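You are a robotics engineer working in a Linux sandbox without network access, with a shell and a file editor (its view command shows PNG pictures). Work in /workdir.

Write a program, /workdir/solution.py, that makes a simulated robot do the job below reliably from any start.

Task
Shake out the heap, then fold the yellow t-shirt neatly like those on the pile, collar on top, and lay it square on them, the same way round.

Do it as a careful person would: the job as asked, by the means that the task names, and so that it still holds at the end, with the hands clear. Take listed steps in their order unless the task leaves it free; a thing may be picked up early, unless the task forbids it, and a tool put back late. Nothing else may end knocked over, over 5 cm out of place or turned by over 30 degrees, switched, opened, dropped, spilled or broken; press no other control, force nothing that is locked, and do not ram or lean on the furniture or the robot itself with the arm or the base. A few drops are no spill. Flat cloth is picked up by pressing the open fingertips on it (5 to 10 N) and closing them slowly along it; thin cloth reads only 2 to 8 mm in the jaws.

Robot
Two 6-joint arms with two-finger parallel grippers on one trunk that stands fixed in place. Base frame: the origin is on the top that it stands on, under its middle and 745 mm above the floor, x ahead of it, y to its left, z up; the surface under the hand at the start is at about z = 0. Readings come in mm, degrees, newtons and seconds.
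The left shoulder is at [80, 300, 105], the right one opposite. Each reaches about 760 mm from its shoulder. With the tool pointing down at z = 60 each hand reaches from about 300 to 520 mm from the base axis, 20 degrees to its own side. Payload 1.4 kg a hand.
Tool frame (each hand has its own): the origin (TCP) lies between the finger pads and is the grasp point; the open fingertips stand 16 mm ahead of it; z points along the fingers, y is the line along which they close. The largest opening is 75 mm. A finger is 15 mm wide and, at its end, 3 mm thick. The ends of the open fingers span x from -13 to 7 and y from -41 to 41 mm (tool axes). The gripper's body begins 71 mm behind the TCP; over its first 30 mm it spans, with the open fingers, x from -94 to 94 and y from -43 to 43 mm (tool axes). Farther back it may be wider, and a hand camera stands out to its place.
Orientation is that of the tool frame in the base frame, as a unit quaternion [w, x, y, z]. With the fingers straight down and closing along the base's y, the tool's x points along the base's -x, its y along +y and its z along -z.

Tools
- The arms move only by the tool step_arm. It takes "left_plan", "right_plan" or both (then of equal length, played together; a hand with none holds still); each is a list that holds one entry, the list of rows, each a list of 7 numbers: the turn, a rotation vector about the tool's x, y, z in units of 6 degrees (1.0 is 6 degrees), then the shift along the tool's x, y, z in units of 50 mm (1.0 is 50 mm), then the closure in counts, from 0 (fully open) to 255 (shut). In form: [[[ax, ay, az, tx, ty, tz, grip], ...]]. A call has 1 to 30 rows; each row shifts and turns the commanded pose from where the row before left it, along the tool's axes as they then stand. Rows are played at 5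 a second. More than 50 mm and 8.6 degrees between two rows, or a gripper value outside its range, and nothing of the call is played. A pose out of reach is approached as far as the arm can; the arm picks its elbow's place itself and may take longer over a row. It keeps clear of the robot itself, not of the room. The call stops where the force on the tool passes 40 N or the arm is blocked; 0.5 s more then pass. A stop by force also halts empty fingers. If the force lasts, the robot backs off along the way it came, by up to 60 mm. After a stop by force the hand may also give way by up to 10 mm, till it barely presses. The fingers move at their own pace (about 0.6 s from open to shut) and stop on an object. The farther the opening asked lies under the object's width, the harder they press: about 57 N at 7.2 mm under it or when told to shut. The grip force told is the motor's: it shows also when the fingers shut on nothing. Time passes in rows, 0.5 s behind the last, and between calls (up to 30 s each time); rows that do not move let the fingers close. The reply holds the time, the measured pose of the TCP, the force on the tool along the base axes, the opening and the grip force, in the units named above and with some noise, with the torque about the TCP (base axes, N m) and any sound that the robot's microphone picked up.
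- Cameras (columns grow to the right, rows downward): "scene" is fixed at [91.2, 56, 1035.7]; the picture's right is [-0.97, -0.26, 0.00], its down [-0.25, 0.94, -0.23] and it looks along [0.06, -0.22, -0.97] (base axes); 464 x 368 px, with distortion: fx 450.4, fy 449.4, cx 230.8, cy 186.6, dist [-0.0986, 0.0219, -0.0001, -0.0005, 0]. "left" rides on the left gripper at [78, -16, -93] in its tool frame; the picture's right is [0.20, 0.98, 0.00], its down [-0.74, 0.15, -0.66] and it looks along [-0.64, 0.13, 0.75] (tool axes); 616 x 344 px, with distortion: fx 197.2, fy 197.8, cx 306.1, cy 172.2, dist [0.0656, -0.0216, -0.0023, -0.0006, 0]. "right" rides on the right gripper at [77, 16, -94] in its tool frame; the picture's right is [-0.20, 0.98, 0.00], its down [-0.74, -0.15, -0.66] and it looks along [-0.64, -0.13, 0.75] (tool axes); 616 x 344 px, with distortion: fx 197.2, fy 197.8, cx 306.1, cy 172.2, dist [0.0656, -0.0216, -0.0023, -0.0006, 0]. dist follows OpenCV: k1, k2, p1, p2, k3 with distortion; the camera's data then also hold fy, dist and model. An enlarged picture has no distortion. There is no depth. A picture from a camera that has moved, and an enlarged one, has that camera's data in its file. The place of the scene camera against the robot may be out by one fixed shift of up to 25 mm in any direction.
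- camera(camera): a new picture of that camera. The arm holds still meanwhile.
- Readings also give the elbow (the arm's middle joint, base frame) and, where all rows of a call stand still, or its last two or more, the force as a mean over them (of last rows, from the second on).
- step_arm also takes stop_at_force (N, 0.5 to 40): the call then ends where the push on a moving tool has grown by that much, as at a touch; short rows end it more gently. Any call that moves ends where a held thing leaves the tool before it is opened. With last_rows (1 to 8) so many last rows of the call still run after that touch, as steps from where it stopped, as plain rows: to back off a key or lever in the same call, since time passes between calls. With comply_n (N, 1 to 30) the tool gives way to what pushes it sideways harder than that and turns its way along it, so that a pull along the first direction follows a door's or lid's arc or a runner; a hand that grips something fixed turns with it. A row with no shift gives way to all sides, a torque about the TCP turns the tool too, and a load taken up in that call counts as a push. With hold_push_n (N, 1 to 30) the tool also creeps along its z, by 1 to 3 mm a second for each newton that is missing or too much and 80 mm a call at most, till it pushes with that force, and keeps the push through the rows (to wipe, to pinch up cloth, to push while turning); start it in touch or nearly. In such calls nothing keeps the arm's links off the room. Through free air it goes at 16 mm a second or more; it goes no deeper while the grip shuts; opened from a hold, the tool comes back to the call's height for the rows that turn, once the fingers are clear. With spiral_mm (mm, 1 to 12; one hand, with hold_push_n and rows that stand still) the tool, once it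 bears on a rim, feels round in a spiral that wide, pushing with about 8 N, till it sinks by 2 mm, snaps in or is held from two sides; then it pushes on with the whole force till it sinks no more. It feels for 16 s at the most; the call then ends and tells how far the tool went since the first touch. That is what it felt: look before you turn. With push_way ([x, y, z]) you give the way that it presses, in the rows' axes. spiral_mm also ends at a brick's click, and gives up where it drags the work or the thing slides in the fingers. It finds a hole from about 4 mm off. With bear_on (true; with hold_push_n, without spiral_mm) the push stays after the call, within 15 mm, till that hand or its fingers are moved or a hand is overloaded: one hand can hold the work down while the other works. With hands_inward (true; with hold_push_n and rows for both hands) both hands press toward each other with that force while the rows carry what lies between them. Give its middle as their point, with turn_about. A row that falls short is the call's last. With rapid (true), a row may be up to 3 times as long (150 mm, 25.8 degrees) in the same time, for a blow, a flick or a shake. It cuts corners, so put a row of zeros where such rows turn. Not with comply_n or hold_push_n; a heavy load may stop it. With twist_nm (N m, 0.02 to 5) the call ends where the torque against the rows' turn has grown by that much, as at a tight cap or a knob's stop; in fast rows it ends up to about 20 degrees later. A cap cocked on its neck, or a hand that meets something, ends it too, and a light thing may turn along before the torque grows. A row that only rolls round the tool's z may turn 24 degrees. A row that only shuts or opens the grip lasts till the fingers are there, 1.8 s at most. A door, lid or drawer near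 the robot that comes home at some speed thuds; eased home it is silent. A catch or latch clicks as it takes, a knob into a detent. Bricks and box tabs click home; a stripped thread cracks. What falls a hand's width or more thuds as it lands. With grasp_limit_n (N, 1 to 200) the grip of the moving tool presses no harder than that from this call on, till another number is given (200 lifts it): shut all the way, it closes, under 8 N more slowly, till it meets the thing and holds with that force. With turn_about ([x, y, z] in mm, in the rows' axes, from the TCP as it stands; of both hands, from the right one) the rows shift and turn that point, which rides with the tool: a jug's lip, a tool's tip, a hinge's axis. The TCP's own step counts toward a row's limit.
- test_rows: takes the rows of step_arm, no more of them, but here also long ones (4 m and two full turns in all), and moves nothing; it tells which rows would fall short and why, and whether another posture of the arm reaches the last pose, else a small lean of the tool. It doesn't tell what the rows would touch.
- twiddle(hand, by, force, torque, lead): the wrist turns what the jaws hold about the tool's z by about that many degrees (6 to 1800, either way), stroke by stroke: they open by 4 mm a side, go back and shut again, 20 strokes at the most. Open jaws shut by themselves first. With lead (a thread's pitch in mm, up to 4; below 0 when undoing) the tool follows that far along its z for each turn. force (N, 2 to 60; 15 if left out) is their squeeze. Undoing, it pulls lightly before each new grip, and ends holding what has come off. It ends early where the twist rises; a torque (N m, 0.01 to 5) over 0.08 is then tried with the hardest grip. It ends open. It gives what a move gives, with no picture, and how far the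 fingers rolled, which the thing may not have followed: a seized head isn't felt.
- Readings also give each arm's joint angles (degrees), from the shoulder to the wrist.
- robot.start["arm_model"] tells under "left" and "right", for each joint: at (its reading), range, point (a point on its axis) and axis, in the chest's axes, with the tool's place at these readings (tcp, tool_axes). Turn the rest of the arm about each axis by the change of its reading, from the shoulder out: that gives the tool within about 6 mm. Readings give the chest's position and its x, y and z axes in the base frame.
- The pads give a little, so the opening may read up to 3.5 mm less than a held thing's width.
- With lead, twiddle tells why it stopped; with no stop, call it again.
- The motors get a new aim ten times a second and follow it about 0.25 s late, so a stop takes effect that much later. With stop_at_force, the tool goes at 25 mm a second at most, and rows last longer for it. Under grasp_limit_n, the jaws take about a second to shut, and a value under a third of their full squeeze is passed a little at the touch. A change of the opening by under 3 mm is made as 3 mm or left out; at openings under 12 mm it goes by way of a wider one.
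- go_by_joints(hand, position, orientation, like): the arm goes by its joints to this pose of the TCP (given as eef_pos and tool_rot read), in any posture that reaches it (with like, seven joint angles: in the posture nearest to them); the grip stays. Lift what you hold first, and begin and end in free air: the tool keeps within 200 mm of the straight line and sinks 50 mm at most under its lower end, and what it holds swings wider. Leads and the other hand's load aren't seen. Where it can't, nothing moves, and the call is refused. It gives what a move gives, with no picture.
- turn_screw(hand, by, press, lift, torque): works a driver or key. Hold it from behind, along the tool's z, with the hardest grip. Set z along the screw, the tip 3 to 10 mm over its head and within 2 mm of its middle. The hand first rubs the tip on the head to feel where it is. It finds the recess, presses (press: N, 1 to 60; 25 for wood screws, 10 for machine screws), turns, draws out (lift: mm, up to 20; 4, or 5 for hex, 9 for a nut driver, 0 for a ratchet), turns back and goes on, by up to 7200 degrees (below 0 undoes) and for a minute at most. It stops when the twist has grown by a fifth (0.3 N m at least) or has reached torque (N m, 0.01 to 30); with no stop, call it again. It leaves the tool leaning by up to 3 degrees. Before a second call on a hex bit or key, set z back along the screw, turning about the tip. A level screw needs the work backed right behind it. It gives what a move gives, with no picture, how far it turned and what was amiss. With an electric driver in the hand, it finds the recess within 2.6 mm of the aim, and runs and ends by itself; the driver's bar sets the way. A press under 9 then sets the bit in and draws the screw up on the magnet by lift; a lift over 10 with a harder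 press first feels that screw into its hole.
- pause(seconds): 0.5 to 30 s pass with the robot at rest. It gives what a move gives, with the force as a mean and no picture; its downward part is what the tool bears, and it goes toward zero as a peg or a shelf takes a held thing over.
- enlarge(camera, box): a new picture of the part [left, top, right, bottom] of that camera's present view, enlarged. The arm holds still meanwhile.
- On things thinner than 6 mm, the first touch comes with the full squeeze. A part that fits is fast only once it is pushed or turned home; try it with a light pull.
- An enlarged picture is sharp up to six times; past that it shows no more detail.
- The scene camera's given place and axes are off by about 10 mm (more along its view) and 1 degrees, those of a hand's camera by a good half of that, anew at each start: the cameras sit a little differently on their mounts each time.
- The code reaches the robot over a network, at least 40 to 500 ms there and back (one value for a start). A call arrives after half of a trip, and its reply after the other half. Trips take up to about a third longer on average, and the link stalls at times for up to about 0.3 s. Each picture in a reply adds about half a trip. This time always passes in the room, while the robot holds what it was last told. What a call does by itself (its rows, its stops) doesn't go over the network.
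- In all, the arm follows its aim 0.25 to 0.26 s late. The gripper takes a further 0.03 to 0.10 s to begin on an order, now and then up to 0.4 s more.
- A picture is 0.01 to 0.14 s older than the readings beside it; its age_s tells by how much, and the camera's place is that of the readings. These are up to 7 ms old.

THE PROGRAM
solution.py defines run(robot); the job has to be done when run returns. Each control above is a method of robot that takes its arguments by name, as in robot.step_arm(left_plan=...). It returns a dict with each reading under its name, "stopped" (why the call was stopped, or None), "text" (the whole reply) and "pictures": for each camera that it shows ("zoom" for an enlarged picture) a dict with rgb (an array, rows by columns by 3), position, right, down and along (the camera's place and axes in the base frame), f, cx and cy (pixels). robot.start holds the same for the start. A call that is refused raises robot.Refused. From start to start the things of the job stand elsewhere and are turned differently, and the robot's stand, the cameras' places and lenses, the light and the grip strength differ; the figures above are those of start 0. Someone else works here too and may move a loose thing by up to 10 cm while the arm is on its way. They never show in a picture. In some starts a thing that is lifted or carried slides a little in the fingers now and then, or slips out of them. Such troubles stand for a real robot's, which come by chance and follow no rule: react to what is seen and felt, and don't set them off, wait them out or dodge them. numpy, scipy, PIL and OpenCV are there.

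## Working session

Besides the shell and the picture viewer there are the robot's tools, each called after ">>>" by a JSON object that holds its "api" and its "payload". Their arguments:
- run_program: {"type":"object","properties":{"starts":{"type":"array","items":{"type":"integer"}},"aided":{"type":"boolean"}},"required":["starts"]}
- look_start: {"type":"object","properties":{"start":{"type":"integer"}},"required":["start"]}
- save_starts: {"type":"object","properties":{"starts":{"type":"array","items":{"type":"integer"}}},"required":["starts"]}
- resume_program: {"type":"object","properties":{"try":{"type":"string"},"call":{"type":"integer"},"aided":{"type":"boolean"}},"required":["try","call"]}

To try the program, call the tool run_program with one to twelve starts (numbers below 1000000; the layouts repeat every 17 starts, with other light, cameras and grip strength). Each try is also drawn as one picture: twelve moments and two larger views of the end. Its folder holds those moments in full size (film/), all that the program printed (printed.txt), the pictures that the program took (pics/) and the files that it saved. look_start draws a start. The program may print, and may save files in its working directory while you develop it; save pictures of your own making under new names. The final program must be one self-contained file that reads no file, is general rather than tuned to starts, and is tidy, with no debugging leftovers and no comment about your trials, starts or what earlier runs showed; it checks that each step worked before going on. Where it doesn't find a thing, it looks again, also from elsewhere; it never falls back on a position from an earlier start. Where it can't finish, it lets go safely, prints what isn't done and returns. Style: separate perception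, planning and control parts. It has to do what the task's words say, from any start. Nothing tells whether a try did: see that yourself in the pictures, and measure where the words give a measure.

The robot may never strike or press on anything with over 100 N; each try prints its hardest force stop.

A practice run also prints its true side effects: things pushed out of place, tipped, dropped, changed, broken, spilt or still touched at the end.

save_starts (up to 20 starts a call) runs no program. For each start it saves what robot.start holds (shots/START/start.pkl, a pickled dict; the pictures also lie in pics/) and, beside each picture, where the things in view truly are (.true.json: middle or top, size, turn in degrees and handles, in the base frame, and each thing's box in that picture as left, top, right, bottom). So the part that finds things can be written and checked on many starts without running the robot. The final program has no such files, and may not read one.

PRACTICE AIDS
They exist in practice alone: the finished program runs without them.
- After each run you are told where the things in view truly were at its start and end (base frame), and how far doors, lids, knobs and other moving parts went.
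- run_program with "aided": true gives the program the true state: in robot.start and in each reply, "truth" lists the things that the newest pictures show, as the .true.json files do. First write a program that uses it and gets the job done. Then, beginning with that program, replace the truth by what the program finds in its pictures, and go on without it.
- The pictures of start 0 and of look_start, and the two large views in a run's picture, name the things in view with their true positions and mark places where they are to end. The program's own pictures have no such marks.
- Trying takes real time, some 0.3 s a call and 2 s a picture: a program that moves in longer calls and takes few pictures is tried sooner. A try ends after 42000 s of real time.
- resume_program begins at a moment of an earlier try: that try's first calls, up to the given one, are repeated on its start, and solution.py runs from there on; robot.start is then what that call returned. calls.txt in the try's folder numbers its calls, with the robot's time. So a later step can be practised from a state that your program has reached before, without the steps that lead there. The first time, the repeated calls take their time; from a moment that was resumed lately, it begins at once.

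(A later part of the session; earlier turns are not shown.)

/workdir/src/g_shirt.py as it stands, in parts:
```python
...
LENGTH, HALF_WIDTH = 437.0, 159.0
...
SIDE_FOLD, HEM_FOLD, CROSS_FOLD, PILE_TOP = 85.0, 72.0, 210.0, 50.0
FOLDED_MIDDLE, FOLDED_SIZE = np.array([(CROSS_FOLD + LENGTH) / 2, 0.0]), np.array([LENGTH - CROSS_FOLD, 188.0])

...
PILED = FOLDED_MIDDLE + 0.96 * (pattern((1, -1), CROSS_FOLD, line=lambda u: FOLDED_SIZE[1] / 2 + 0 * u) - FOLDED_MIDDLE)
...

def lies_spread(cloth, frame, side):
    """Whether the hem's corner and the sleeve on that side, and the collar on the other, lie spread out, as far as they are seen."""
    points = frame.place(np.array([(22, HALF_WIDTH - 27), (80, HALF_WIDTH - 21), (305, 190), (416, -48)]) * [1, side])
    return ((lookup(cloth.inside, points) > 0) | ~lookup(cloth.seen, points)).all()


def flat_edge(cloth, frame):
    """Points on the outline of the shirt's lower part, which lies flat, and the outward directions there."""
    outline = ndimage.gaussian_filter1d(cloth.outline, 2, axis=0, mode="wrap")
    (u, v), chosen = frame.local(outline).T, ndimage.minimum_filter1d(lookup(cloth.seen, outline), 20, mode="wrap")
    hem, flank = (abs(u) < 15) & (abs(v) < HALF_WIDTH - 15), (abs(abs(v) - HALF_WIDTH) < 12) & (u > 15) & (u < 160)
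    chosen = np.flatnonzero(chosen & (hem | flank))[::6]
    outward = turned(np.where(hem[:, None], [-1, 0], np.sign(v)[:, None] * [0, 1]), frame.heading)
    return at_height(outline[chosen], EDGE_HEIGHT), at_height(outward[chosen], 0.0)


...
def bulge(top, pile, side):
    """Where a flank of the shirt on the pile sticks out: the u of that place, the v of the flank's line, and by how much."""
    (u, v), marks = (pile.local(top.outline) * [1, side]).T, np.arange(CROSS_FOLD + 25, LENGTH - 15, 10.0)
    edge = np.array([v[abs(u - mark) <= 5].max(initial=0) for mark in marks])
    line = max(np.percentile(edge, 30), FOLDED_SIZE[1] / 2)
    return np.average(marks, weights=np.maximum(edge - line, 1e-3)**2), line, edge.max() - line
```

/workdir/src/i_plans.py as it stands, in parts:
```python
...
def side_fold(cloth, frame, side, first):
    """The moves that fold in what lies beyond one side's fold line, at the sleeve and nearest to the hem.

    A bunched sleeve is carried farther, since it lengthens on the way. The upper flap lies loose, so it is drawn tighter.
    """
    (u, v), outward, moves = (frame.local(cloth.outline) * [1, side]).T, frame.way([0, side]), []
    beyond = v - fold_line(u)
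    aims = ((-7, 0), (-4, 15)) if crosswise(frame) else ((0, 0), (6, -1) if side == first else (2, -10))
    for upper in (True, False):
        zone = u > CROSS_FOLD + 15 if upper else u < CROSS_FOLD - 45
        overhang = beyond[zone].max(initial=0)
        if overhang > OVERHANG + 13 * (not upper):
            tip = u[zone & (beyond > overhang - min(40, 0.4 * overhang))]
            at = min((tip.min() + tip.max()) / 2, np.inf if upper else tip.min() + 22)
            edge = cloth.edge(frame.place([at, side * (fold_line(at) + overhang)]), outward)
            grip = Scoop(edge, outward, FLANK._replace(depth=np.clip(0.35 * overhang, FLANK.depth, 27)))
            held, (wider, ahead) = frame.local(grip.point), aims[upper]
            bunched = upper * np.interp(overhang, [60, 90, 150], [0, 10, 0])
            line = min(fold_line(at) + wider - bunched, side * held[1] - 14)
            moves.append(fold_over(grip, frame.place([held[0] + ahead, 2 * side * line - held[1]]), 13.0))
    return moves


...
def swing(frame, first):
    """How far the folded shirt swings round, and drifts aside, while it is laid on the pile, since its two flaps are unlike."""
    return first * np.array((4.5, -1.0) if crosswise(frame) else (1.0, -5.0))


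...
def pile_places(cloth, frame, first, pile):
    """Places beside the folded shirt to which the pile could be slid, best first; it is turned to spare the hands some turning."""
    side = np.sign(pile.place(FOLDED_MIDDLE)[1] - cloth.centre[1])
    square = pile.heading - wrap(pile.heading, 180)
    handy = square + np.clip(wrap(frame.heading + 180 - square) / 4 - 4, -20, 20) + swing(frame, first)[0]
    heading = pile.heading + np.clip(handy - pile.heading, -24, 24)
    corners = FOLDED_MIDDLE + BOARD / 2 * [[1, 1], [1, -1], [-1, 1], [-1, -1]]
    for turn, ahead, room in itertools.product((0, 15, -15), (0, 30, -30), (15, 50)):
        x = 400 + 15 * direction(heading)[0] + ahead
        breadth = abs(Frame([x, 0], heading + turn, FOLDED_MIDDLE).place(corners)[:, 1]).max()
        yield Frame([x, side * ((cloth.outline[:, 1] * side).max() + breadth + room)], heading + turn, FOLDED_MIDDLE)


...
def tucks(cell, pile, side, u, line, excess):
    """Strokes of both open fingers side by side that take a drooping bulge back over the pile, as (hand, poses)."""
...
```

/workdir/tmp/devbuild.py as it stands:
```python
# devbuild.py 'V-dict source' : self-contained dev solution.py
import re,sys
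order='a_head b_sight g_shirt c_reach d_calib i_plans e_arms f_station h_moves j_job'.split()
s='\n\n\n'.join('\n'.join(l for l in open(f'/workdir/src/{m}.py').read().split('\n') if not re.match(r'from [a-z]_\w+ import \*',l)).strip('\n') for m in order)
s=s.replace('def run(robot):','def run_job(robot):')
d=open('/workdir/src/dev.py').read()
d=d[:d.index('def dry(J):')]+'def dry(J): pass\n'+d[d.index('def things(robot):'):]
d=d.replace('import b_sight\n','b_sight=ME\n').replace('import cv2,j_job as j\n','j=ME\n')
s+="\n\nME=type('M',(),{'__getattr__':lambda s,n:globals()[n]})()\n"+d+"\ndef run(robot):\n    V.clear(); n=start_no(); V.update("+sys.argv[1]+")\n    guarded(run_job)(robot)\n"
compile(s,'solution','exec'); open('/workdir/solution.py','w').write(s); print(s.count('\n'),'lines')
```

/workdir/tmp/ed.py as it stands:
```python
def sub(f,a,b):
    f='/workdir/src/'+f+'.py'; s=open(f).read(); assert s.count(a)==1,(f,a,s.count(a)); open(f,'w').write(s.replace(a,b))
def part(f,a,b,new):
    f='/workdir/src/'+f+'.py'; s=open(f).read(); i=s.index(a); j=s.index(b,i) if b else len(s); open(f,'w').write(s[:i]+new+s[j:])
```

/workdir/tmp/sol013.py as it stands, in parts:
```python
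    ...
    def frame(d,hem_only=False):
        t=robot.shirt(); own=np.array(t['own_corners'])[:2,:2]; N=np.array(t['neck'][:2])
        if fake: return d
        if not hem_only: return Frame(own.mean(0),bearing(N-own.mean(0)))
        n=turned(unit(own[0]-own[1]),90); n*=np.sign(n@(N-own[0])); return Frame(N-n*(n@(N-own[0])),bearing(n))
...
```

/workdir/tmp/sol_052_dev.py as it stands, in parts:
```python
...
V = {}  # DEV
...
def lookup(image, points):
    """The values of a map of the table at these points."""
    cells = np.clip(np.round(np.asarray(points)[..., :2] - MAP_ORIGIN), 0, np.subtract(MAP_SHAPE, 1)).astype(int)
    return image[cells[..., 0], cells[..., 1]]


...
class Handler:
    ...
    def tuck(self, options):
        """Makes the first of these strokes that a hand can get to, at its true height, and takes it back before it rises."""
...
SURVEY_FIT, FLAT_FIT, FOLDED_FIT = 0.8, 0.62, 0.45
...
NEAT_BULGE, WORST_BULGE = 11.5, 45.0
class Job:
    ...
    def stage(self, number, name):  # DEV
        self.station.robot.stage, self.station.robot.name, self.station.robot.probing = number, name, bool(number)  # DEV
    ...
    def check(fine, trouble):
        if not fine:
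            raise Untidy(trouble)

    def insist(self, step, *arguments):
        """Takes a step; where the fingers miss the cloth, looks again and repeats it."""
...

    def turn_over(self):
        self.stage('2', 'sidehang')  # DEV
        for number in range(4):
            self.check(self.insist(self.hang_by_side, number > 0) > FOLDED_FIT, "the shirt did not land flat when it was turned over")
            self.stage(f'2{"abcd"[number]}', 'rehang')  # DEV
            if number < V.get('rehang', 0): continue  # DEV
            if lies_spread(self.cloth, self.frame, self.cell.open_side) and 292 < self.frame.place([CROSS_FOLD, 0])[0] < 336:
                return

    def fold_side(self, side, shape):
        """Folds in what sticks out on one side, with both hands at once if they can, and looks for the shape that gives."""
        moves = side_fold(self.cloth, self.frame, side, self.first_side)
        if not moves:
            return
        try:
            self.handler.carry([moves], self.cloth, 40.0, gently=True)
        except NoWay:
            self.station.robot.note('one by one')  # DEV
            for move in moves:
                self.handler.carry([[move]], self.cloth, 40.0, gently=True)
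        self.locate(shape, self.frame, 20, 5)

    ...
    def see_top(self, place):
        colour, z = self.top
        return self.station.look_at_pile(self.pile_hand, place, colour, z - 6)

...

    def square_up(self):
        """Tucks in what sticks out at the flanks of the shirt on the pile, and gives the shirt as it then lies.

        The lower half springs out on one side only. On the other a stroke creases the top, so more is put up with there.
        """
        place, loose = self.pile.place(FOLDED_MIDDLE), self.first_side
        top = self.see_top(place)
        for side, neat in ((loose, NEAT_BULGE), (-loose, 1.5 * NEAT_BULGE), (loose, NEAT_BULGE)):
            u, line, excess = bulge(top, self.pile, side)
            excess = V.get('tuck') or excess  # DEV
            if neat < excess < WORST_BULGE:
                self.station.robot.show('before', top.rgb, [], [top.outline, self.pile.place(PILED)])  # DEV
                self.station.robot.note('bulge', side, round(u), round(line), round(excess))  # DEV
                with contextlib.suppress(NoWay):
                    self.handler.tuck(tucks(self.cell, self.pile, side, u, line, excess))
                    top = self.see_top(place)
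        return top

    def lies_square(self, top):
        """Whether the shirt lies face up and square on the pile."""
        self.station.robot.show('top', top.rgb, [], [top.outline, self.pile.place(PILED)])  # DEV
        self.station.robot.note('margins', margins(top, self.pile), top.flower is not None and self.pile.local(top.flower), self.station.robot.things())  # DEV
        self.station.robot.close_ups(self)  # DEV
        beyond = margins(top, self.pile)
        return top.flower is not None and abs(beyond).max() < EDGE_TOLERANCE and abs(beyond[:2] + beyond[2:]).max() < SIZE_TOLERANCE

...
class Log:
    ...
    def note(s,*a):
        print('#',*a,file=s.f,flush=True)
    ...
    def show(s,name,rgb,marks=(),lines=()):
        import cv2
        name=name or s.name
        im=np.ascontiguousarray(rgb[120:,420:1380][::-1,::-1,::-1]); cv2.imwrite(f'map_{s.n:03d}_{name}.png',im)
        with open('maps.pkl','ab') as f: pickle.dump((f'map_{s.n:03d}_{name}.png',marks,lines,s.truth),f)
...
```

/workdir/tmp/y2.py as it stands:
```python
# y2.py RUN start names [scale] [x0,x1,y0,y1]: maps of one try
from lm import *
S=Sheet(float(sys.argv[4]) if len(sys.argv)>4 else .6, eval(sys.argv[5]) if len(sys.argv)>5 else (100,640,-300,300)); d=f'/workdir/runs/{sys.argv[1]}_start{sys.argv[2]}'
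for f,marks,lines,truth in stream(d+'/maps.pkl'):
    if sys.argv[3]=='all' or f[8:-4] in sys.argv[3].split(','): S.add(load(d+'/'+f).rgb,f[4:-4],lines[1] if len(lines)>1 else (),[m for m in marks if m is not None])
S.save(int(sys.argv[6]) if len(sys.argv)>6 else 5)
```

```bash
cd /workdir; cat src/h_moves.py; sed -n 272,420p src/i_plans.py
```

```text
from f_station import *
# =============================================================================
# Control: handling the cloth and the pile
# =============================================================================

PILE_PRESS, TABLE_PRESS, STUCK, SKIM = 25.0, 7.0, 14.0, 2.5


def stiffness(hand, point):
    """How many newtons the fingertips press for each mm that they are aimed below the table."""
    return np.interp(np.linalg.norm(point[:2] - foot(hand)), [170, 260, 350, 450, 560], [4.5, 2.8, 2.4, 1.8, 1.0])


class Handler:
    """Pinches cloth, and hangs, lays and carries it; slides the pile."""

    def __init__(self, station):
        self.station, self.arms, self.cell = station, station.arms, station.cell
        self.alarmed = False

    def press(self, poses, force, opening=None):
        """Sets the fingertips down at these poses, pressing with about that force."""
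        arms, stiff = self.arms, {hand: stiffness(hand, p) for hand, p in poses.items()}
        paths = {hand: np.vstack([arms.now[hand], (arms.now[hand] + p) / 2, p + np.c_[[14, 5, 2 - force / stiff[hand]]] * UP])
                 for hand, p in poses.items()}
        for _ in range(4):
            with contextlib.suppress(Bumped):
                arms.play(paths, opening)
            amiss = {hand: force - arms.force(hand)[2] for hand in poses}
            paths = {hand: arms.now[hand] - np.c_[[0, min(0.8 * lack / stiff[hand], 6)]] * UP
                     for hand, lack in amiss.items() if not -5 < lack < 3.5}
            if not paths:
                return

    def hover(self, poses, opening, height=135.0):
        """Brings the hands over these poses."""
        self.arms.follow(approach(self.cell, self.arms.now, poses, height), opening)

    def lag(self, hand, grip):
        """How far the fingertips trail their aim in the direction of the grip's sweep, as a shift that would make up for it."""
        aim = self.arms.now[hand]
        inward = -grip.sense(aim[3]) * direction(aim[3] + 90)
        return (tips_of(aim) - tips_of(self.arms.measured(hand)))[:2] @ inward, np.r_[inward, np.zeros(4)]

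    def shut(self, grips, paths, opening):
        """Shuts the fingers along the paths; where the sweeping one sticks to the table, it is eased until it slides."""
        arms, scoops = self.arms, [hand for hand in paths if grips[hand].sweep]
        paths = {hand: path - path[0] + arms.now[hand] for hand, path in paths.items()}
        before = {hand: self.lag(hand, grips[hand])[0] for hand in scoops}
        arms.play({hand: path[:3] for hand, path in paths.items()}, {hand: opening[hand] * CLOSING[1:3, 0] for hand in paths})
        for _ in range(3):
            easing = {}
            for hand in scoops:
                lag, inward = self.lag(hand, grips[hand])
                short = lag - before[hand] - (arms.now[hand] - paths[hand][2]) @ inward
                self.station.robot.note('mid', hand, round(before[hand], 1), round(lag, 1), 'short', round(short, 1), arms.force(hand), arms.gap(hand))  # DEV
                if short > STUCK:
                    rise = 0.35 * max(arms.force(hand)[2], 6) / stiffness(hand, arms.now[hand])
                    easing[hand] = arms.now[hand] + np.c_[[0, 0.7, 1]] * rise * UP + np.c_[[0, 0, 0.4]] * short * inward
            if not easing:
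                break
            arms.play(easing)
        fade = np.linspace(1, [0, 0, 0.5, 0, 0, 0], len(CLOSING) - 2)
        arms.play({hand: path[2:] + fade * (arms.now[hand] - path[2]) for hand, path in paths.items()},
                  {hand: opening[hand] * CLOSING[3:, 0] for hand in paths})

    def pinch(self, grips, closed):
        """Closes the fingers along the table; a hand that gets too few layers tries once more, farther in."""
        arms, hands = self.arms, list(grips)
        paths = {hand: grip.closing(closed[hand]) for hand, grip in grips.items()}
        opening = {hand: grip.width(closed[hand]) for hand, grip in grips.items()}
        middle = np.mean([grip.point for grip in grips.values()], 0)
        for force in (11.0, 13.0):
            landing = {hand: paths[hand][0] for hand in hands}
            if force > 11:
                arms.grip({hand: max(arms.gap(hand), 12.0) for hand in hands})
                self.station.rise(hands, 25.0)
                self.hover(landing, opening, 0.0)
            self.press(landing, force)
            with contextlib.suppress(Bumped):
                self.shut(grips, {hand: paths[hand] for hand in hands}, opening)
            for hand in hands:
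                grip, lag = grips[hand], self.lag(hand, grips[hand])[0]
                self.station.robot.note('pinched', hand, type(grip).__name__, round(grip.opening), 'lag', round(lag, 1), 'gap', arms.gap(hand), tips_of(arms.measured(hand)) - np.r_[grip.point, 0])  # DEV
                inward = 4 * unit(middle - grip.point) - 5 * grip.outward
                more_dip = np.clip((12 - lag) / 4, -2.5, 2.5) * (grip.dip > 0)
                paths[hand] = grip.closing(closed[hand] + np.r_[inward, np.zeros(4)], more_dip)
                opening[hand] += 12.0
            hands = [hand for hand in hands if not arms.holds(hand) or arms.gap(hand) < grips[hand].gap]
            if not hands:
                return
        if any(not arms.holds(hand) or arms.gap(hand) < 0.6 * grips[hand].gap for hand in hands):
            with contextlib.suppress(Slipped):
                self.station.rise(grips, 14.0)
            self.let_go({hand: grip.outward for hand, grip in grips.items()}, gently=True)
            raise Missed("the fingers did not catch the cloth")

    def take(self, ways, cloth):
        """Makes the pinch of the first of these ways that the hands can get to, and gives that way."""
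        for way in ways:
            grips, closed = way[:2]
            try:
                self.hover({hand: grip.closing(closed[hand])[0] for hand, grip in grips.items()},
                           {hand: grip.width(closed[hand]) for hand, grip in grips.items()})
            except NoWay:
                continue
            self.alarmed = not self.alarmed and cloth.has_left(self.station.scene())
            if self.alarmed:
                raise Missed("the shirt has been moved")
            self.station.robot.note('take', closed, {h: p[-1] for h, p in way[2].items()})  # DEV
            self.pinch(grips, closed)
            self.station.robot.probe('pinched', closed)  # DEV
            return way
        raise NoWay("the hands cannot get to the cloth")

    def let_go(self, ways, gently=False):
        """Opens the fingers so that only the one on the given side moves, strokes the cloth down that way, and lifts them.

        Done `gently`, the stroke is shorter and climbs, so that it does not push what lies underneath.
        """
        arms = self.arms
        slipped = [arms.gap(hand) for hand in ways]  # DEV
        self.station.robot.probe('held', ways, True)  # DEV
        openings, opened, paths = releasing(self.cell, arms.now, ways, gently)
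        widths = {hand: max(opening, 30) + arms.gap(hand) for hand, opening in openings.items()}
        with contextlib.suppress(Bumped):
            arms.play(opened, {hand: width * np.array([0.45, 0.77, 1.0]) for hand, width in widths.items()})
            self.station.robot.note('opened', list(openings.values()), slipped)  # DEV
            self.station.robot.probe('opened', ways)  # DEV
            if paths:
                return arms.play(paths)
        arms.grip(widths)
        self.station.rise(ways)

    def put_down(self):
        """Lowers what the hands may still hold, and lets go of it."""
        arms = self.arms
        hands = list(filter(arms.holds, SIDE))
        if not hands:
            return
        if max(arms.now[hand][2] for hand in hands) > 150:
            with contextlib.suppress(NoWay):
                self.station.park([hand for hand in SIDE if hand not in hands])
            with contextlib.suppress(NoWay, Slipped):
                arms.play(draping(self.cell, arms.now, hands))
        with contextlib.suppress(Slipped):
            self.station.rise(hands, min(PILE_TOP + 50 - min(arms.now[hand][2] for hand in hands), -1.0))
        arms.grip({hand: 40.0 for hand in hands})
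        self.station.rise(hands)

    def carry(self, options, cloth, pace=45.0, gently=False):
        """Makes the first set of simultaneous moves that can be made; if the cloth slips, it is taken back to where it lay."""
        grips, _, paths, courses = self.take((way for moves in options for way in carries(self.cell, self.arms.now, moves, pace)), cloth)
        better = {hand: corrected(path, grips[hand], courses[hand], tips_of(self.arms.measured(hand))[:2]) for hand, path in paths.items()}
        for share in (1.0, 0.5):
            blend = {hand: path + share * (better[hand] - path) for hand, path in paths.items()}
            if self.cell.worst_strain(self.arms.now, blend) < 1.2:
                self.station.robot.note('corrected', share, {h: (better[h] - p)[-1, :2] for h, p in paths.items()})  # DEV
                paths = blend
                break
        try:
            if self.station.robot.stage == '5' and V.get('peek'):  # DEV
                z = next(iter(paths.values()))[:, 2]; high = np.flatnonzero(z > z.max() - 14); at = 0  # DEV
                for k, cut in enumerate((high[0], high[-1], np.flatnonzero(z > 150)[-1])):  # DEV
                    if cut > at: self.arms.play({h: p[at:cut + 1] for h, p in paths.items()}); at = cut  # DEV
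                    self.station.robot.probe(f'way{k}', paths, True)  # DEV
                paths = {h: p[at:] for h, p in paths.items()}  # DEV
            self.arms.play(paths)
        except (Slipped, Bumped) as trouble:
            with contextlib.suppress(Slipped, Bumped):
                self.arms.play(self.arms.way_back)
            self.let_go({hand: grip.outward for hand, grip in grips.items()}, gently=True)
            raise Missed(trouble)
        self.let_go({hand: unit(course[-1, :2] - course[-2, :2]) for hand, course in courses.items()}, gently)

    def slack_span(self):
        """A little less than the distance between the hands' fingertips."""
        left, right = (tips_of(self.arms.measured(hand)) for hand in SIDE)
        return np.linalg.norm(left - right) - 12

    def stretch(self, hang, widest):
        """Draws the raised hands apart until the cloth is taut."""
        hang.span = widest
        with contextlib.suppress(NoWay):
            self.arms.move(sequence(hang.aloft(*hang.top)), pace=10, stop_at_force=7)
        hang.span = self.slack_span()

    def shake_out(self, pairs, cloth, lay):
        """Holds the cloth up by the first pair of grips that can be made, shakes it and lays it out."""
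        ways = (way for grips in pairs for way in lifts(self.cell, self.arms.now, grips, lay.widest))
        _, _, paths, hang = self.take(ways, cloth)
        try:
            try:
                self.arms.play(paths)
            except Bumped:
                self.station.robot.note('Bumped aloft', self.arms.now)  # DEV
                hang.span = self.slack_span()
            if lay.widest:
                self.stretch(hang, lay.widest)
            self.station.robot.note('span', hang.span)  # DEV
            self.arms.play(hang.laying(self.arms.now, lay))
        except Setback as trouble:
            self.put_down()
            raise Slipped(trouble)
        self.let_go({hand: direction(lay.stroke * side) for hand, side in SIDE.items()})

    def drag(self, hand, path):
        """Presses the open fingers on the pile and takes it along the path, making up for the arm's give; tells where it got to."""
        arms, path = self.arms, path + 8 * UP
        self.hover({hand: path[0]}, {hand: OPEN}, 190.0)
        with contextlib.suppress(Bumped):
            arms.play({hand: np.linspace(arms.now[hand], path[0], 4)})
            self.station.robot.note('over pile', tips_of(arms.measured(hand)), arms.force(hand))  # DEV
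            arms.play({hand: np.tile(path[0], (8, 1))}, hold_push_n=PILE_PRESS / 2)
            self.station.robot.note('on pile', tips_of(arms.measured(hand)), arms.force(hand))  # DEV
            arms.play({hand: np.vstack([np.tile(path[0], (7, 1)), path])}, hold_push_n=PILE_PRESS)
            for _ in range(2):
                lag = path[-1, :2] - arms.measured(hand)[:2]
                if np.linalg.norm(lag) > 10:
                    self.push_by(hand, lag)
            self.push_by(hand, arms.measured(hand)[:2] - arms.now[hand][:2])
        reached = tips_of(arms.measured(hand))[:2]
        self.station.rise([hand], 65.0)
        arms.settle(hand)
        return reached

    def push_by(self, hand, shift):
        shares = np.linspace(0, 1, 2 + int(np.linalg.norm(shift) / 15))[:, None]
        self.arms.play({hand: self.arms.now[hand] + shares * np.r_[shift, np.zeros(4)]}, hold_push_n=PILE_PRESS)

    def skim(self, hand, path):
        """Takes fingertips that press on the table along the path just above it: higher where they rub, else ever lower."""
        arms = self.arms
        touch = tips_of(arms.measured(hand))[2]
        level, lowest = min(touch, 2.0) + SKIM, min(touch, -2.0) + SKIM
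        rise = level + 1 - tips_of(arms.now[hand])[2]
        marks = [0, *range(6, len(path) - 2, 3), len(path) - 1]
        for first, last in zip(marks, marks[1:]):
            part = path[first:last + 1] - path[first] + arms.now[hand]
            arms.play({hand: part + np.minimum(np.arange(len(part)), 1)[:, None] * rise * UP})
            height, rub = tips_of(arms.measured(hand))[2], arms.force(hand)[2]
            self.station.robot.note('part', round(level, 1), tips_of(arms.measured(hand)), arms.force(hand))  # DEV
            if rub > TABLE_PRESS:
                level = np.clip(height + 1, level, touch + 2 * SKIM)
            elif rub < 2:
                level = max(min(level, height) - 0.7, lowest)
            rise = np.clip(0.8 * (level - height), -3, 3) + 0.15 * (rub - 2) * (rub > TABLE_PRESS)

    def push(self, options):
        """Makes the first of these pushes that a hand can get to, and takes it back before it rises; gives the frame reached."""
        arms = self.arms
        for hand, path, way, end in itertools.islice(options, 8):
            try:
                self.hover({hand: path[0] + 70 * UP}, {hand: SHUT}, 190.0)
            except NoWay:
                continue
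            self.press({hand: path[0]}, TABLE_PRESS)
            self.station.robot.note('down', tips_of(arms.measured(hand)), arms.force(hand))  # DEV
            with contextlib.suppress(Bumped):
                self.skim(hand, path)
            self.station.robot.note('pushed', tips_of(arms.measured(hand)), tips_of(path[-1]), arms.measured(hand)[3:], path[-1, 3:], arms.force(hand))  # DEV
            self.station.robot.probe('pushed', [hand])  # DEV
            arms.play({hand: arms.now[hand] + np.c_[[0, 15, 35, 45]] * np.r_[-way, 0.4, 0, 0, 0]})
            self.station.rise([hand], 100.0)
            arms.settle(hand)
            return end
        raise NoWay("no way to push the pile")

    def tuck(self, options):
        """Makes the first of these strokes that a hand can get to, at its true height, and takes it back before it rises."""
        arms = self.arms
        for hand, path in options:
            try:
                self.hover({hand: path[0]}, {hand: TUCK_OPENING}, 190.0)
            except NoWay:
                continue
            with contextlib.suppress(Bumped):
                arms.play({hand: np.linspace(arms.now[hand], path[0], 5)})
                path = path + np.clip((path[0] - arms.measured(hand))[2], -6, 10) * UP
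                arms.play({hand: np.vstack([path, path[-1]])})
                self.station.robot.note('tucked', hand, self.cell.pile.local(tips_of(arms.measured(hand))[:2]), tips_of(arms.measured(hand))[2], path[-1, 3:], arms.force(hand))  # DEV
                arms.play({hand: np.linspace(path[-1], path[0] + 14 * UP, 6)})
            return self.station.rise([hand], 100.0)
        raise NoWay("no hand can get at the shirt's flank")
    """The poses of a hand that has opened towards one side, has stroked on that way, climbing, and has risen."""
    closing = tool_axes(held)[:, 1]
    ahead = np.r_[np.sign(closing[:2] @ way) * closing[:2], np.zeros(4)]
    return held + opening * (np.c_[[0.5, 0.96, 1.08]] * ahead + abs(closing[2]) / 2 * UP) + np.c_[[1 + climb / 2, 1.5 + climb, 46]] * UP


def releasing(cell, now, ways, gently):
    """How far each hand opens, the paths on which they do, and the paths of the stroke and the rise, if there is room for them."""
    choices = itertools.product((38 if gently else 48, 34, 20, 8), repeat=len(ways))
    for choice in sorted(choices, key=lambda choice: -sum(choice) - min(choice)):
        openings = dict(zip(ways, choice))
        keys = {hand: leaving(now[hand], way, openings[hand], 10.0 * gently) for hand, way in ways.items()}
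        opened = {hand: np.linspace(now[hand], poses[0], 4) for hand, poses in keys.items()}
        paths = cell.worst_strain(now, opened) < 1.3 and cell.rows(
            {**now, **{hand: poses[0] for hand, poses in keys.items()}}, {hand: poses[1:] for hand, poses in keys.items()}, (), 22.0, 20.0)
        if paths:
            return openings, opened, {hand: kept_up(path, max(openings[hand], 30)) for hand, path in paths.items()}
    return openings, opened, None


def kept_up(path, opening):
    """The path, raised where leaning would bring one of the open fingertips lower than they start."""
    lowest = tips_of(path)[:, 2] - opening / 2 * abs(tool_axes(path)[:, 2, 1])
    return path + np.maximum(lowest[0] - lowest, 0)[:, None] * UP


def corrected(path, grip, course, held):
    """A path that ends where the cloth belongs which is really held, rather than the grip's point."""
    miss, way = np.clip(held - grip.point, -11, 11), unit(course[0, :2] - grip.point)
    shift = np.linspace(miss, turned(miss - 2 * (miss @ way) * way, course[-1, 3]), len(path))
    return path + np.pad(shift, ((0, 0), (0, 4)))


def landings(cell, hand, grip, closed, course):
    """The choices of poses in which to let go at the end of a course: the mirror image of the pinch is best."""
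    *tip, turn = course[-1]
    back = unit(grip.point - course[0, :2])
    sense, skew = grip.sense(closed[3]), round(2 * wrap(closed[3] - bearing(back) - 90, 180))
    lean = closed[4:] + (RELEASE_LEAN - closed[4:] @ back) * back
    slack = np.clip((min(skew, 0) - 27, max(skew, 0) + 27), skew - grip.twist, skew + grip.twist)
    return cell.choices(hand, np.array(tip), closed[3] + turn - skew, slack, sense * np.array([48, 34, 18, 0, -18, -36]),
                        turned(lean, turn), (-sense * STROKE_ROOM, 0.0))


def end_crossed(courses):
    x, y = courses["right"][-1, :2] - courses["left"][-1, :2]
    return y > abs(x)


def carries(cell, now, moves, pace):
    """Ways to make one move, or two at once, best first, as (grips, poses at the pinch, paths, courses) by hand."""
    options = []
    for hands in itertools.permutations(SIDE, len(moves)):
        grips, courses = (dict(zip(hands, part)) for part in zip(*moves))
        if len(hands) > 1 and end_crossed(courses):
            continue
        for found in pinches(cell, now, grips):
            for cost, closed in found[:21:20]:
                choices = {hand: landings(cell, hand, grips[hand], closed[hand], courses[hand]) for hand in hands}
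                options += [(cost + more, grips, courses, closed, end) for more, end in cell.matches(choices, now)[:1]]
    for cost, grips, courses, closed, end in sorted(options, key=lambda option: option[0])[:4]:
        keys = {hand: along_course(hand, closed[hand], end[hand], courses[hand]) for hand in grips}
        paths = cell.rows({**now, **closed}, keys, [-1], pace, 15)
        cell.last_cost = cost  # DEV
        if paths:
            yield grips, closed, paths, courses


# =============================================================================
# Planning: holding the shirt up and laying it out
# =============================================================================

HANG_TOPS = ((565.0, 455.0), (600.0, 428.0))
LAY_SHIFTS = ((0, 0), (15, 0), (15, 15), (30, 15), (50, 25), (80, 35))


class Lay(NamedTuple):
    """How cloth that hangs `length` from the hands is laid out; y and slant count towards the pile's side."""
    length: float
    x: float
    y: float
    stroke: float
    slant: float = 0.0
    shakes: int = 0
    sweep: float = 50.0
    pace: float = 55.0
    widest: float = 0.0


BY_CUFFS = Lay(280, 220, 20, stroke=120, shakes=2, pace=70, widest=490)
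BY_HEM = Lay(400, 175, 0, stroke=170, slant=5.0)
BY_FLANK = Lay(330, 200, 10, stroke=170)
BY_FOLD_LINE = Lay(222, 243, -12, stroke=150, slant=-3.0, sweep=180)
BY_FOLD = Lay(200, 248, -10, stroke=170, slant=-3.0, sweep=190)


def holding(hand, xy, z, spin, under_shelf):
    """A pose for holding cloth: the higher and farther out it is, the more the tool leans."""
    heading, radius = bearing(xy - foot(hand)), np.linalg.norm(xy - foot(hand))
    lean = np.interp(z, [0, 140, 330, 460], [np.interp(radius, [160, 280, 520, 650], [-12, 16, 16, 45]), 45, 85, 100])
    if under_shelf:
        heading = np.interp(z, [200, 400], [heading, SIDE[hand] * np.interp(xy[1] * SIDE[hand], [-50, 120], [-15, 20])])
    roll = np.interp(z, [100, 350], [100, 70 if under_shelf else 103])
    return on_tips([*xy, z, heading + np.clip(spin - heading, -roll, roll), *(lean * direction(heading))])


class Hang:
    """Both hands holding the cloth, their fingertips `span` apart; `top` is the x and z to which they raise it."""

    def __init__(self, cell, span, spins, top):
        self.cell, self.span, self.spins, self.top = cell, span, spins, top

    def pair(self, middle, z, turn=0.0):
        return {hand: holding(hand, middle + side * self.span / 2 * direction(90 + turn), z, self.spins[hand] + turn,
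                              side != self.cell.open_side) for hand, side in SIDE.items()}

    def aside(self, widest=0.0):
        """The y of the hands' middle that keeps them from under the shelf."""
        return self.cell.open_side * max(widest / 2 - 118, self.span / 2 - 110)

    def aloft(self, x, z, widest=0.0):
        return self.pair([x, self.aside(widest)], z)

    def laying(self, now, lay):
        """Paths that shake the cloth, lower its edge to the table, and lay it out by drawing the hands back."""
        side, (far, high) = self.cell.open_side, self.top
        shakes = [self.aloft(far + 10, z) for z in (high - 85, high + 5) * lay.shakes]
        for shaking, (more, inward) in itertools.product((shakes, []) if shakes else ([],), LAY_SHIFTS):
            x, stages = lay.x + more, []
            for ahead, z in ((620, np.clip(lay.length + 35, 400, high)), (620, lay.length + 14), (620 - lay.sweep, lay.length - 18),
                             (min(x + 200, 770 - lay.sweep - 0.85 * lay.length), 158), (x + 55, 42), (x, 4)):
                y = lay.y - inward + (ahead - x) * np.tan(np.radians(lay.slant))
                y = max(y, side * self.aside()) if z > 295 else y
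                stages.append(self.pair([ahead, side * y], z, side * lay.slant))
            paths = self.cell.rows(now, sequence(*shaking, *stages), (), [120] * len(shaking) + [25, 40, 35] + [lay.pace] * 3, 24)
            if paths:
                return paths
        raise Setback("no way to lay the shirt down")


def draping(cell, now, hands):
    """Paths that lower hanging cloth over the middle of the table; a single hand draws it out towards its own side."""
    ways = [[(x, None, z), (near, None, 40)] for near in (230, 300, 380) for x, z in ((480, 255), (410, 145))] + [[(430, None, 120)]]
    if len(hands) == 1:
        ways = [[(400, 60, top), (360, -110, top), (340, 120, 130), (340, 250, 6)] for top in (300, 220, 150)] + ways
    for way in ways:
        keys = {hand: [holding(hand, np.array([x, now[hand][1] if y is None else y * SIDE[hand]]), z, now[hand][3],
                               SIDE[hand] != cell.open_side) for x, y, z in way] for hand in hands}
        paths = cell.rows(now, keys, (), 60, 20)
```

```bash
cd /workdir/tmp; cat > e62.py <<'EOF'
from ed import *
part('j_job','    def square_up(self):','    def lies_square(','''    def square_up(self):
        """Tucks in the lower half where it has sprung out, on the side that was folded first; gives the shirt as it then lies."""
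        place, side = self.pile.place(FOLDED_MIDDLE), self.first_side
        top = self.see_top(place)
        for _ in range(2):
            u, line, excess = bulge(top, self.pile, side)
            excess = V.get('tuck') or excess  # DEV
            if NEAT_BULGE < excess < WORST_BULGE:
                self.station.robot.show('before', top.rgb, [], [top.outline, self.pile.place(PILED)])  # DEV
                self.station.robot.note('bulge', side, round(u), round(line), round(excess))  # DEV
                with contextlib.suppress(NoWay):
                    self.handler.tuck(tucks(self.cell, self.pile, side, u, line, excess))
                    top = self.see_top(place)
        return top

''')
part('j_job','    def turn_over(self):','    def fold_side(','''    def turn_over(self):
        """Hangs the shirt up by one side, and again by the fold that this gives while it does not lie spread in its place."""
        self.stage('2', 'sidehang')  # DEV
        for number in range(3):
            self.check(self.insist(self.hang_by_side, number > 0) > FOLDED_FIT, "the shirt did not land flat when it was turned over")
            self.stage(f'2{"abcd"[number]}', 'rehang')  # DEV
            if number < V.get('rehang', 0): continue  # DEV
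            marks = SPREAD_MARKS if number else SPREAD_MARKS + [COLLAR_MARK]
            if covers(self.cloth, self.frame, marks, self.cell.open_side) and 292 < self.frame.place([CROSS_FOLD, 0])[0] < 336:
                return

''')
part('g_shirt','def lies_spread(','def flat_edge(','''def covers(cloth, frame, marks, side):
    """Whether the cloth lies on all these points of a shirt, as far as they are seen; their v counts towards that side."""
    points = frame.place(np.array(marks) * [1, side])
    return ((lookup(cloth.inside, points) > 0) | ~lookup(cloth.seen, points)).all()


''')
sub('g_shirt','''FOLDED_MIDDLE, FOLDED_SIZE =''','''# Points near the hem's corner, on the flank and on the sleeve of one side, and on the collar's peak of the other.
SPREAD_MARKS, COLLAR_MARK = [(22, HALF_WIDTH - 27), (80, HALF_WIDTH - 21), (305, 190)], (416, -48)
FOLDED_MIDDLE, FOLDED_SIZE =''')
sub('i_plans','np.clip(handy - pile.heading, -24, 24)','np.clip(handy - pile.heading, -32, 24)')
sub('i_plans','else (1.0, -5.0))','else (0.0, -4.0))')
sub('i_plans','aims = ((-7, 0), (-4, 15)) if','aims = ((-7, 0), (-7, 15)) if')
EOF
python e62.py; grep -rn "lies_spread" ../src *.py | grep -v "^e[0-9]" | head; cat sum.sh; ./sum.sh 052 'located|Setback|Missed|Slipped' 110 | head -150
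```

```text
built.py:345:def lies_spread(cloth, frame, side):
built.py:2113:            if lies_spread(self.cloth, self.frame, self.cell.open_side) and 288 < self.frame.origin[0] < 332:
dev_tuck.py:353:def lies_spread(cloth, frame, side):
dev_tuck.py:2289:            if lies_spread(self.cloth, self.frame, self.cell.open_side) and 292 < self.frame.place([CROSS_FOLD, 0])[0] < 336:
sol_040_dev.py:346:def lies_spread(cloth, frame, side):
sol_040_dev.py:2162:            if lies_spread(self.cloth, self.frame, self.cell.open_side) and 292 < self.frame.place([CROSS_FOLD, 0])[0] < 336:
sol_042_dev.py:346:def lies_spread(cloth, frame, side):
sol_042_dev.py:2191:            if lies_spread(self.cloth, self.frame, self.cell.open_side) and 292 < self.frame.place([CROSS_FOLD, 0])[0] < 336:
sol_044_dev.py:346:def lies_spread(cloth, frame, side):
sol_044_dev.py:2220:            if lies_spread(self.cloth, self.frame, self.cell.open_side) and 292 < self.frame.place([CROSS_FOLD, 0])[0] < 336:
# sum.sh RUN [regex]
for d in $(ls -d /workdir/runs/$1_* | sort -t t -k3 -n); do echo "== ${d##*/}"; grep -E "${2:-STOP|SLIP|Setback|NoWay|Error|Refused|reach}" $d/log.txt | grep -v "stop_at_force\|raise \|left the tool" | cut -c1-${3:-260}; donegrep: ../src/__pycache__/j_job.cpython-313.pyc: binary file matches
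grep: ../src/__pycache__/g_shirt.cpython-313.pyc: binary file matches
bash: ./sum.sh: Permission denied
```

```bash
cd /workdir/tmp; python devbuild.py 'once=1'; (python drybuilt.py /workdir/solution.py 0 > dry0.txt 2>&1 &) ; (python drybuilt.py /workdir/solution.py 3 > dry3.txt 2>&1 &) ; bash sum.sh 052 'located|Setback|Missed|Slipped|margins' 100 | cut -c1-100 | head -170
```

```text
2575 lines
== 052_start256
# located cuff [491.8 -33.1] -179.9 0.78 105277.0
# located cuff [487.6 -37. ] 179.4 0.95 105526.0
# located hem [151.6   0.5] -6.3 0.83 141332.0
# located hem [148.5   0. ] -6.6 0.82 141270.0
# located side [148.4   2.9] -7.6 0.82 101899.0
# located side [136.7  -7.7] -3.6 0.99 67901.0
# located half [143.3 -12.4] -2.3 0.92 33740.0
# margins [  6.2  -6.2 -15.8  -0.5] [293.3   5. ] []
== 052_start257
# located cuff [510.5 -34. ] -179.8 0.73 103327.0
# located cuff [508.7 -36.5] 179.0 0.98 103514.0
# located hem [150.8  -0.8] -3.7 1.0 146249.0
# located hem [147.8  -0.2] -3.8 0.98 147760.0
# located side [148.   -8.5] -2.4 0.95 104491.0
# located side [136.   -5.9] -2.2 0.93 65861.0
# located half [136.9  -1.7] -2.6 0.94 35099.0
# margins [  6.8  -4.4 -16.9  -6.1] [293.7   0.9] []
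== 052_start259
# located cuff [512.8  88.1] -173.0 0.64 102527.0
# located cuff [521.   82.3] -172.8 0.95 104769.0
# located hem [164.1   0.7] 5.6 0.95 152672.0
# located hem [163.4  -0.1] 5.5 0.98 150500.0
# located sidehang [298.9 178.6] -89.7 0.84 104765.0
# located side [283.6 182.3] -86.7 0.99 67710.0
# located half [273.9 184.3] -86.8 0.96 34699.0
# margins [-2.4  1.6 -3.9 13.8] [313.3  -2.7] []
== 052_start260
# located cuff [503.3 -34. ] -178.4 0.78 109644.0
# located cuff [504.6 -33.8] -179.4 1.0 107230.0
# located hem [146.5  -6.2] -2.8 0.83 145197.0
# located hem [145.5  -7.5] -2.8 0.83 145188.0
# located side [143.7  -2. ] -4.5 0.77 102762.0
# located side [132.1 -11.7] -1.1 0.94 67328.0
# located half [141.   -3.3] -2.3 0.85 33036.0
# margins [  4.5 -13.6  -8.2  -8.2] [295.4   2.8] []
== 052_start261
# located cuff [496.7  28.6] -175.1 0.63 98143.0
# located cuff [491.9  28.4] -176.5 0.94 100029.0
# located hem [165.5   1.5] 4.5 0.89 145312.0
# located hem [164.2  -0. ] 5.0 0.91 144186.0
# located sidehang [309.1 185.9] -93.1 0.84 99032.0
# located rehang [307.9 186. ] -89.8 0.9 101069.0
# located rehang [303.7 192.3] -87.0 0.84 107711.0
# located rehang [293.8 193.6] -81.8 0.67 111573.0
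# Missed the fingers did not catch the cloth
# located side [320.8 199.6] -90.3 0.52 72060.0
# located side [315.1 183.9] -90.3 0.74 65558.0
# located tuck [307.5 181.4] -87.1 0.78 65616.0
# located tuck [316.4 170.1] -89.4 0.83 65670.0
# located half [278.4 165.9] -80.5 0.56 37958.0
# margins [ 2.8 11.8  3.9 14.6] [301.2   1.9] []
== 052_start262
# located cuff [512.2  45.3] -179.9 0.71 104472.0
# located cuff [513.  62.] -175.5 0.96 103036.0
# located hem [170.8   0.6] 6.1 0.87 144880.0
# located hem [167.4   0.5] 6.2 0.89 145486.0
# located sidehang [312.4 187.3] -91.6 0.89 98800.0
# located rehang [309.7 178.6] -90.8 0.88 102479.0
# located rehang [311.2 178.4] -88.6 0.83 104997.0
# located rehang [299.8 174.6] -88.3 0.76 107712.0
# located side [283.7 184.4] -85.7 0.9 63194.0
# located half [280.2 184. ] -86.3 0.84 31091.0
# margins [-7.1 -0.3  1.8 -4.8] [309.2  -0.2] []
== 052_start263
# located cuff [504.7 -31.4] -177.1 0.83 102564.0
# located cuff [503.8 -33.9] -178.1 1.0 103326.0
# located hem [154.2  -5.2] -1.2 0.95 144971.0
# located hem [153.   -6.5] -0.9 0.94 144366.0
# located side [148.5  -6.1] -1.8 0.91 101252.0
# located side [141.4 -16.1] 0.6 0.88 61493.0
# located half [154.2 -24. ] 2.2 0.73 31493.0
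# margins [  5.3 -22.7  -1.    3.5] [287.8  10.1] []
== 052_start264
# located cuff [518.8  57.3] -172.8 0.73 101260.0
# located cuff [514.6  49.7] -174.4 0.94 102321.0
# located hem [170.8   4.1] 7.0 0.86 140794.0
# located hem [171.    3.7] 7.4 0.86 140481.0
# located sidehang [322.5 182.9] -92.8 0.97 103398.0
# located side [314.1 190.4] -91.3 1.0 68595.0
# located half [314.1 186.5] -93.2 0.89 34994.0
# margins [  1.2   4.2 -12.8  10.7] [312.8   0. ] []
== 052_start265
# located cuff [507.8  37.3] -176.1 0.69 100937.0
# located cuff [515.7  55.7] -175.5 0.95 100284.0
# located hem [158.9  -0.6] 5.0 0.91 144873.0
# located hem [156.8  -0.2] 5.2 0.91 145248.0
# located sidehang [318.3 191.4] -92.7 0.95 101383.0
# located rehang [306.9 180.2] -90.4 0.94 104717.0
# located side [293.4 182.6] -88.4 0.97 67313.0
# located half [297.8 181.1] -90.2 0.89 35662.0
# margins [-8.2 -0.5  4.2 -9.5] [315.6  -3.7] []
== 052_start266
# located cuff [510.  -40.1] -179.8 0.81 100726.0
# located cuff [507.5 -44.5] 178.1 0.99 101777.0
# located hem [145.6   4.9] -6.3 0.86 141785.0
# located hem [143.4   3.3] -6.0 0.86 141165.0
# located side [142.9   2.6] -6.5 0.81 102828.0
# located side [133.3  -2.4] -4.6 0.95 67681.0
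# located half [135.5 -27.2] -0.2 0.85 34470.0
# margins [ 3.5 -9.8 -2.2 -5.9] [295.2   0.1] []
== 052_start267
# located cuff [506.1 -35.1] -176.6 0.85 106747.0
# located cuff [503.8 -34.1] -177.1 0.99 106459.0
# located hem [136.4   4.4] -7.3 0.86 143334.0
# located cuff [541.9 -24.3] -179.5 0.6 116952.0
# located cuff [544.7 -24.3] -179.2 0.76 117917.0
# Missed the fingers did not catch the cloth
# located hem [551.2 -25.7] 179.4 0.95 113131.0
# located hem [138.4   9.3] -11.8 0.53 129652.0
# located hem [114.5  -1.5] -10.6 0.57 130309.0
# Missed the fingers did not catch the cloth
# located hem [140.9 -33.9] -4.0 0.89 125843.0
# located hem [135.8  14.9] -14.8 0.41 121749.0
# located cuff [512.  -3.] -160.9 0.42 127553.0
# located cuff [511.7 -61.4] -176.3 0.46 111104.0
# located cuff [546.9 -50.1] 177.0 0.34 82436.0
# located hem [143.    3.1] -2.7 0.3 88058.0
# located cuff [533.8 -97. ] 168.4 0.59 126801.0
# Setback the shirt does not come to lie flat
<run_path>.Setback: the shirt does not come to lie flat
<run_path>.Setback: the shirt does not come to lie flat
== 052_start269
# located cuff [491.3  73.9] -179.2 0.76 105663.0
# located cuff [487.6  78.7] -177.0 0.96 105035.0
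# located hem [156.4   0.3] 3.4 0.84 141000.0
# located hem [156.3  -0.2] 3.6 0.83 138685.0
# located sidehang [319.8 189.6] -93.0 0.91 100857.0
# located side [310.7 188.7] -92.1 0.96 64411.0
# located half [298.4 185.2] -90.9 0.95 33811.0
# margins [-1.8 -3.8 -5.8  8.7] [313.9  13.5] []
```

```bash
cd /workdir/tmp; for d in ../runs/046_start246 ../runs/046_start247; do echo == $d; grep -E "located|Missed|span" $d/log.txt | cut -c1-100 | head -14; done; echo; grep -E "located|Missed|span|pinched" ../runs/052_start267/log.txt | cut -c1-120 | head -40; python y2.py 052 267 all 0.5 | tail -3; cat dry0.txt dry3.txt | tail
```

```text
== ../runs/046_start246
# span 418.07664188085306
# located cuff [511.5 -27.8] -176.3 0.81 102032.0
# located cuff [508.2 -35.4] -178.2 0.97 102959.0
# span 311.10629352439645
# located hem [148.6  -8.4] -5.5 0.79 140260.0
# span 433.5069549257738
# located cuff [501.9  41.4] -171.5 0.86 103068.0
# located cuff [499.9  45.3] -169.7 0.95 102862.0
# span 311.54501813026803
# located hem [151.8  -0.5] -3.1 0.94 147746.0
# located side [142.6  -4.5] -3.6 0.89 99302.0
# located side [139.6  -6. ] -2.7 0.63 60221.0
# located half [139.3 -14.2] -1.2 0.85 31783.0
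== ../runs/046_start247
# span 449.5480954130669
# located cuff [506.8  68.3] -176.2 0.75 103018.0
# located cuff [498.2  61.6] -178.1 0.93 103417.0
# span 309.13542083812143
# located hem [169.9  -0.9] 5.9 0.87 140820.0
# span 428.0297188283945
# located cuff [493.7  34.6] 179.5 0.66 114899.0
# located cuff [528.1  26.8] 175.7 1.0 115154.0
# Missed the fingers did not catch the cloth
# located hem [539.8  17.7] 172.6 1.0 114929.0
# span 308.06685678067447
# located hem [162.1   5.5] 2.1 0.89 143002.0
# span 390.35141678849084
# located sidehang [327.2 192.4] -92.4 0.88 97117.0

# pinched left Grip 42 lag -0.5 gap 2.0 [-7.1 -1.   1.2]
# pinched right Grip 42 lag -6.0 gap 2.0 [-5.5  2.5  5.3]
# span 451.6891797213758
# located cuff [506.1 -35.1] -176.6 0.85 106747.0
# located cuff [503.8 -34.1] -177.1 0.99 106459.0
# pinched left Scoop 37 lag 3.4 gap 2.5 [ 3.3  0.9 -2.9]
# pinched right Scoop 37 lag 5.8 gap 2.0 [ 5.7 -0.9 -2.4]
# span 315.3768618899896
# located hem [136.4   4.4] -7.3 0.86 143334.0
# pinched left Grip 42 lag -0.1 gap 3.0 [ 1.2 -1.   0.3]
# pinched right Grip 42 lag -2.7 gap 2.3 [-1.2  2.6 -1.9]
# span 434.7096957756196
# located cuff [541.9 -24.3] -179.5 0.6 116952.0
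# located cuff [544.7 -24.3] -179.2 0.76 117917.0
# pinched left Scoop 37 lag 6.1 gap 1.9 [ 8.3 -5.5  1. ]
# pinched right Scoop 37 lag 5.2 gap 0.0 [7.8 4.2 0.2]
# pinched right Scoop 37 lag 6.5 gap 0.7 [ 5.3 10.1 -0.3]
# Missed the fingers did not catch the cloth
# located hem [551.2 -25.7] 179.4 0.95 113131.0
# pinched left Scoop 37 lag 7.0 gap 2.3 [ 9.3 -3.   1.3]
# pinched right Scoop 37 lag 5.0 gap 0.0 [8.1 4.7 0.4]
# pinched right Scoop 37 lag 6.5 gap 2.8 [ 5.8 10.7  0.1]
# span 310.50559247892727
# located hem [138.4   9.3] -11.8 0.53 129652.0
# pinched left Scoop 37 lag 0.3 gap 2.8 [-1.1 -6.5  5.5]
# pinched right Scoop 37 lag 0.8 gap 6.0 [-1.9 -8.2  5.8]
# span 307.85235902671275
# located hem [114.5  -1.5] -10.6 0.57 130309.0
# pinched left Scoop 37 lag 25.9 gap 0.0 [-25.2   7.    0.2]
# pinched right Scoop 37 lag 0.8 gap 3.9 [-8.3 -7.3  8.6]
# pinched left Scoop 37 lag 22.1 gap 0.0 [-16.9   1.8  -0.1]
# Missed the fingers did not catch the cloth
# located hem [140.9 -33.9] -4.0 0.89 125843.0
# pinched left Scoop 37 lag 0.5 gap 1.9 [-1.6 -4.6  1.8]
# pinched right Scoop 37 lag 1.8 gap 3.5 [-9.8 -6.2  8.9]
# span 295.97255890110233
# located hem [135.8  14.9] -14.8 0.41 121749.0
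# pinched left Grip 42 lag -3.2 gap 2.9 [-0.4 -3.5  0.1]
# pinched right Grip 42 lag -2.8 gap 2.5 [-1.6  2.6 -0. ]
# span 270.61170598379226
```

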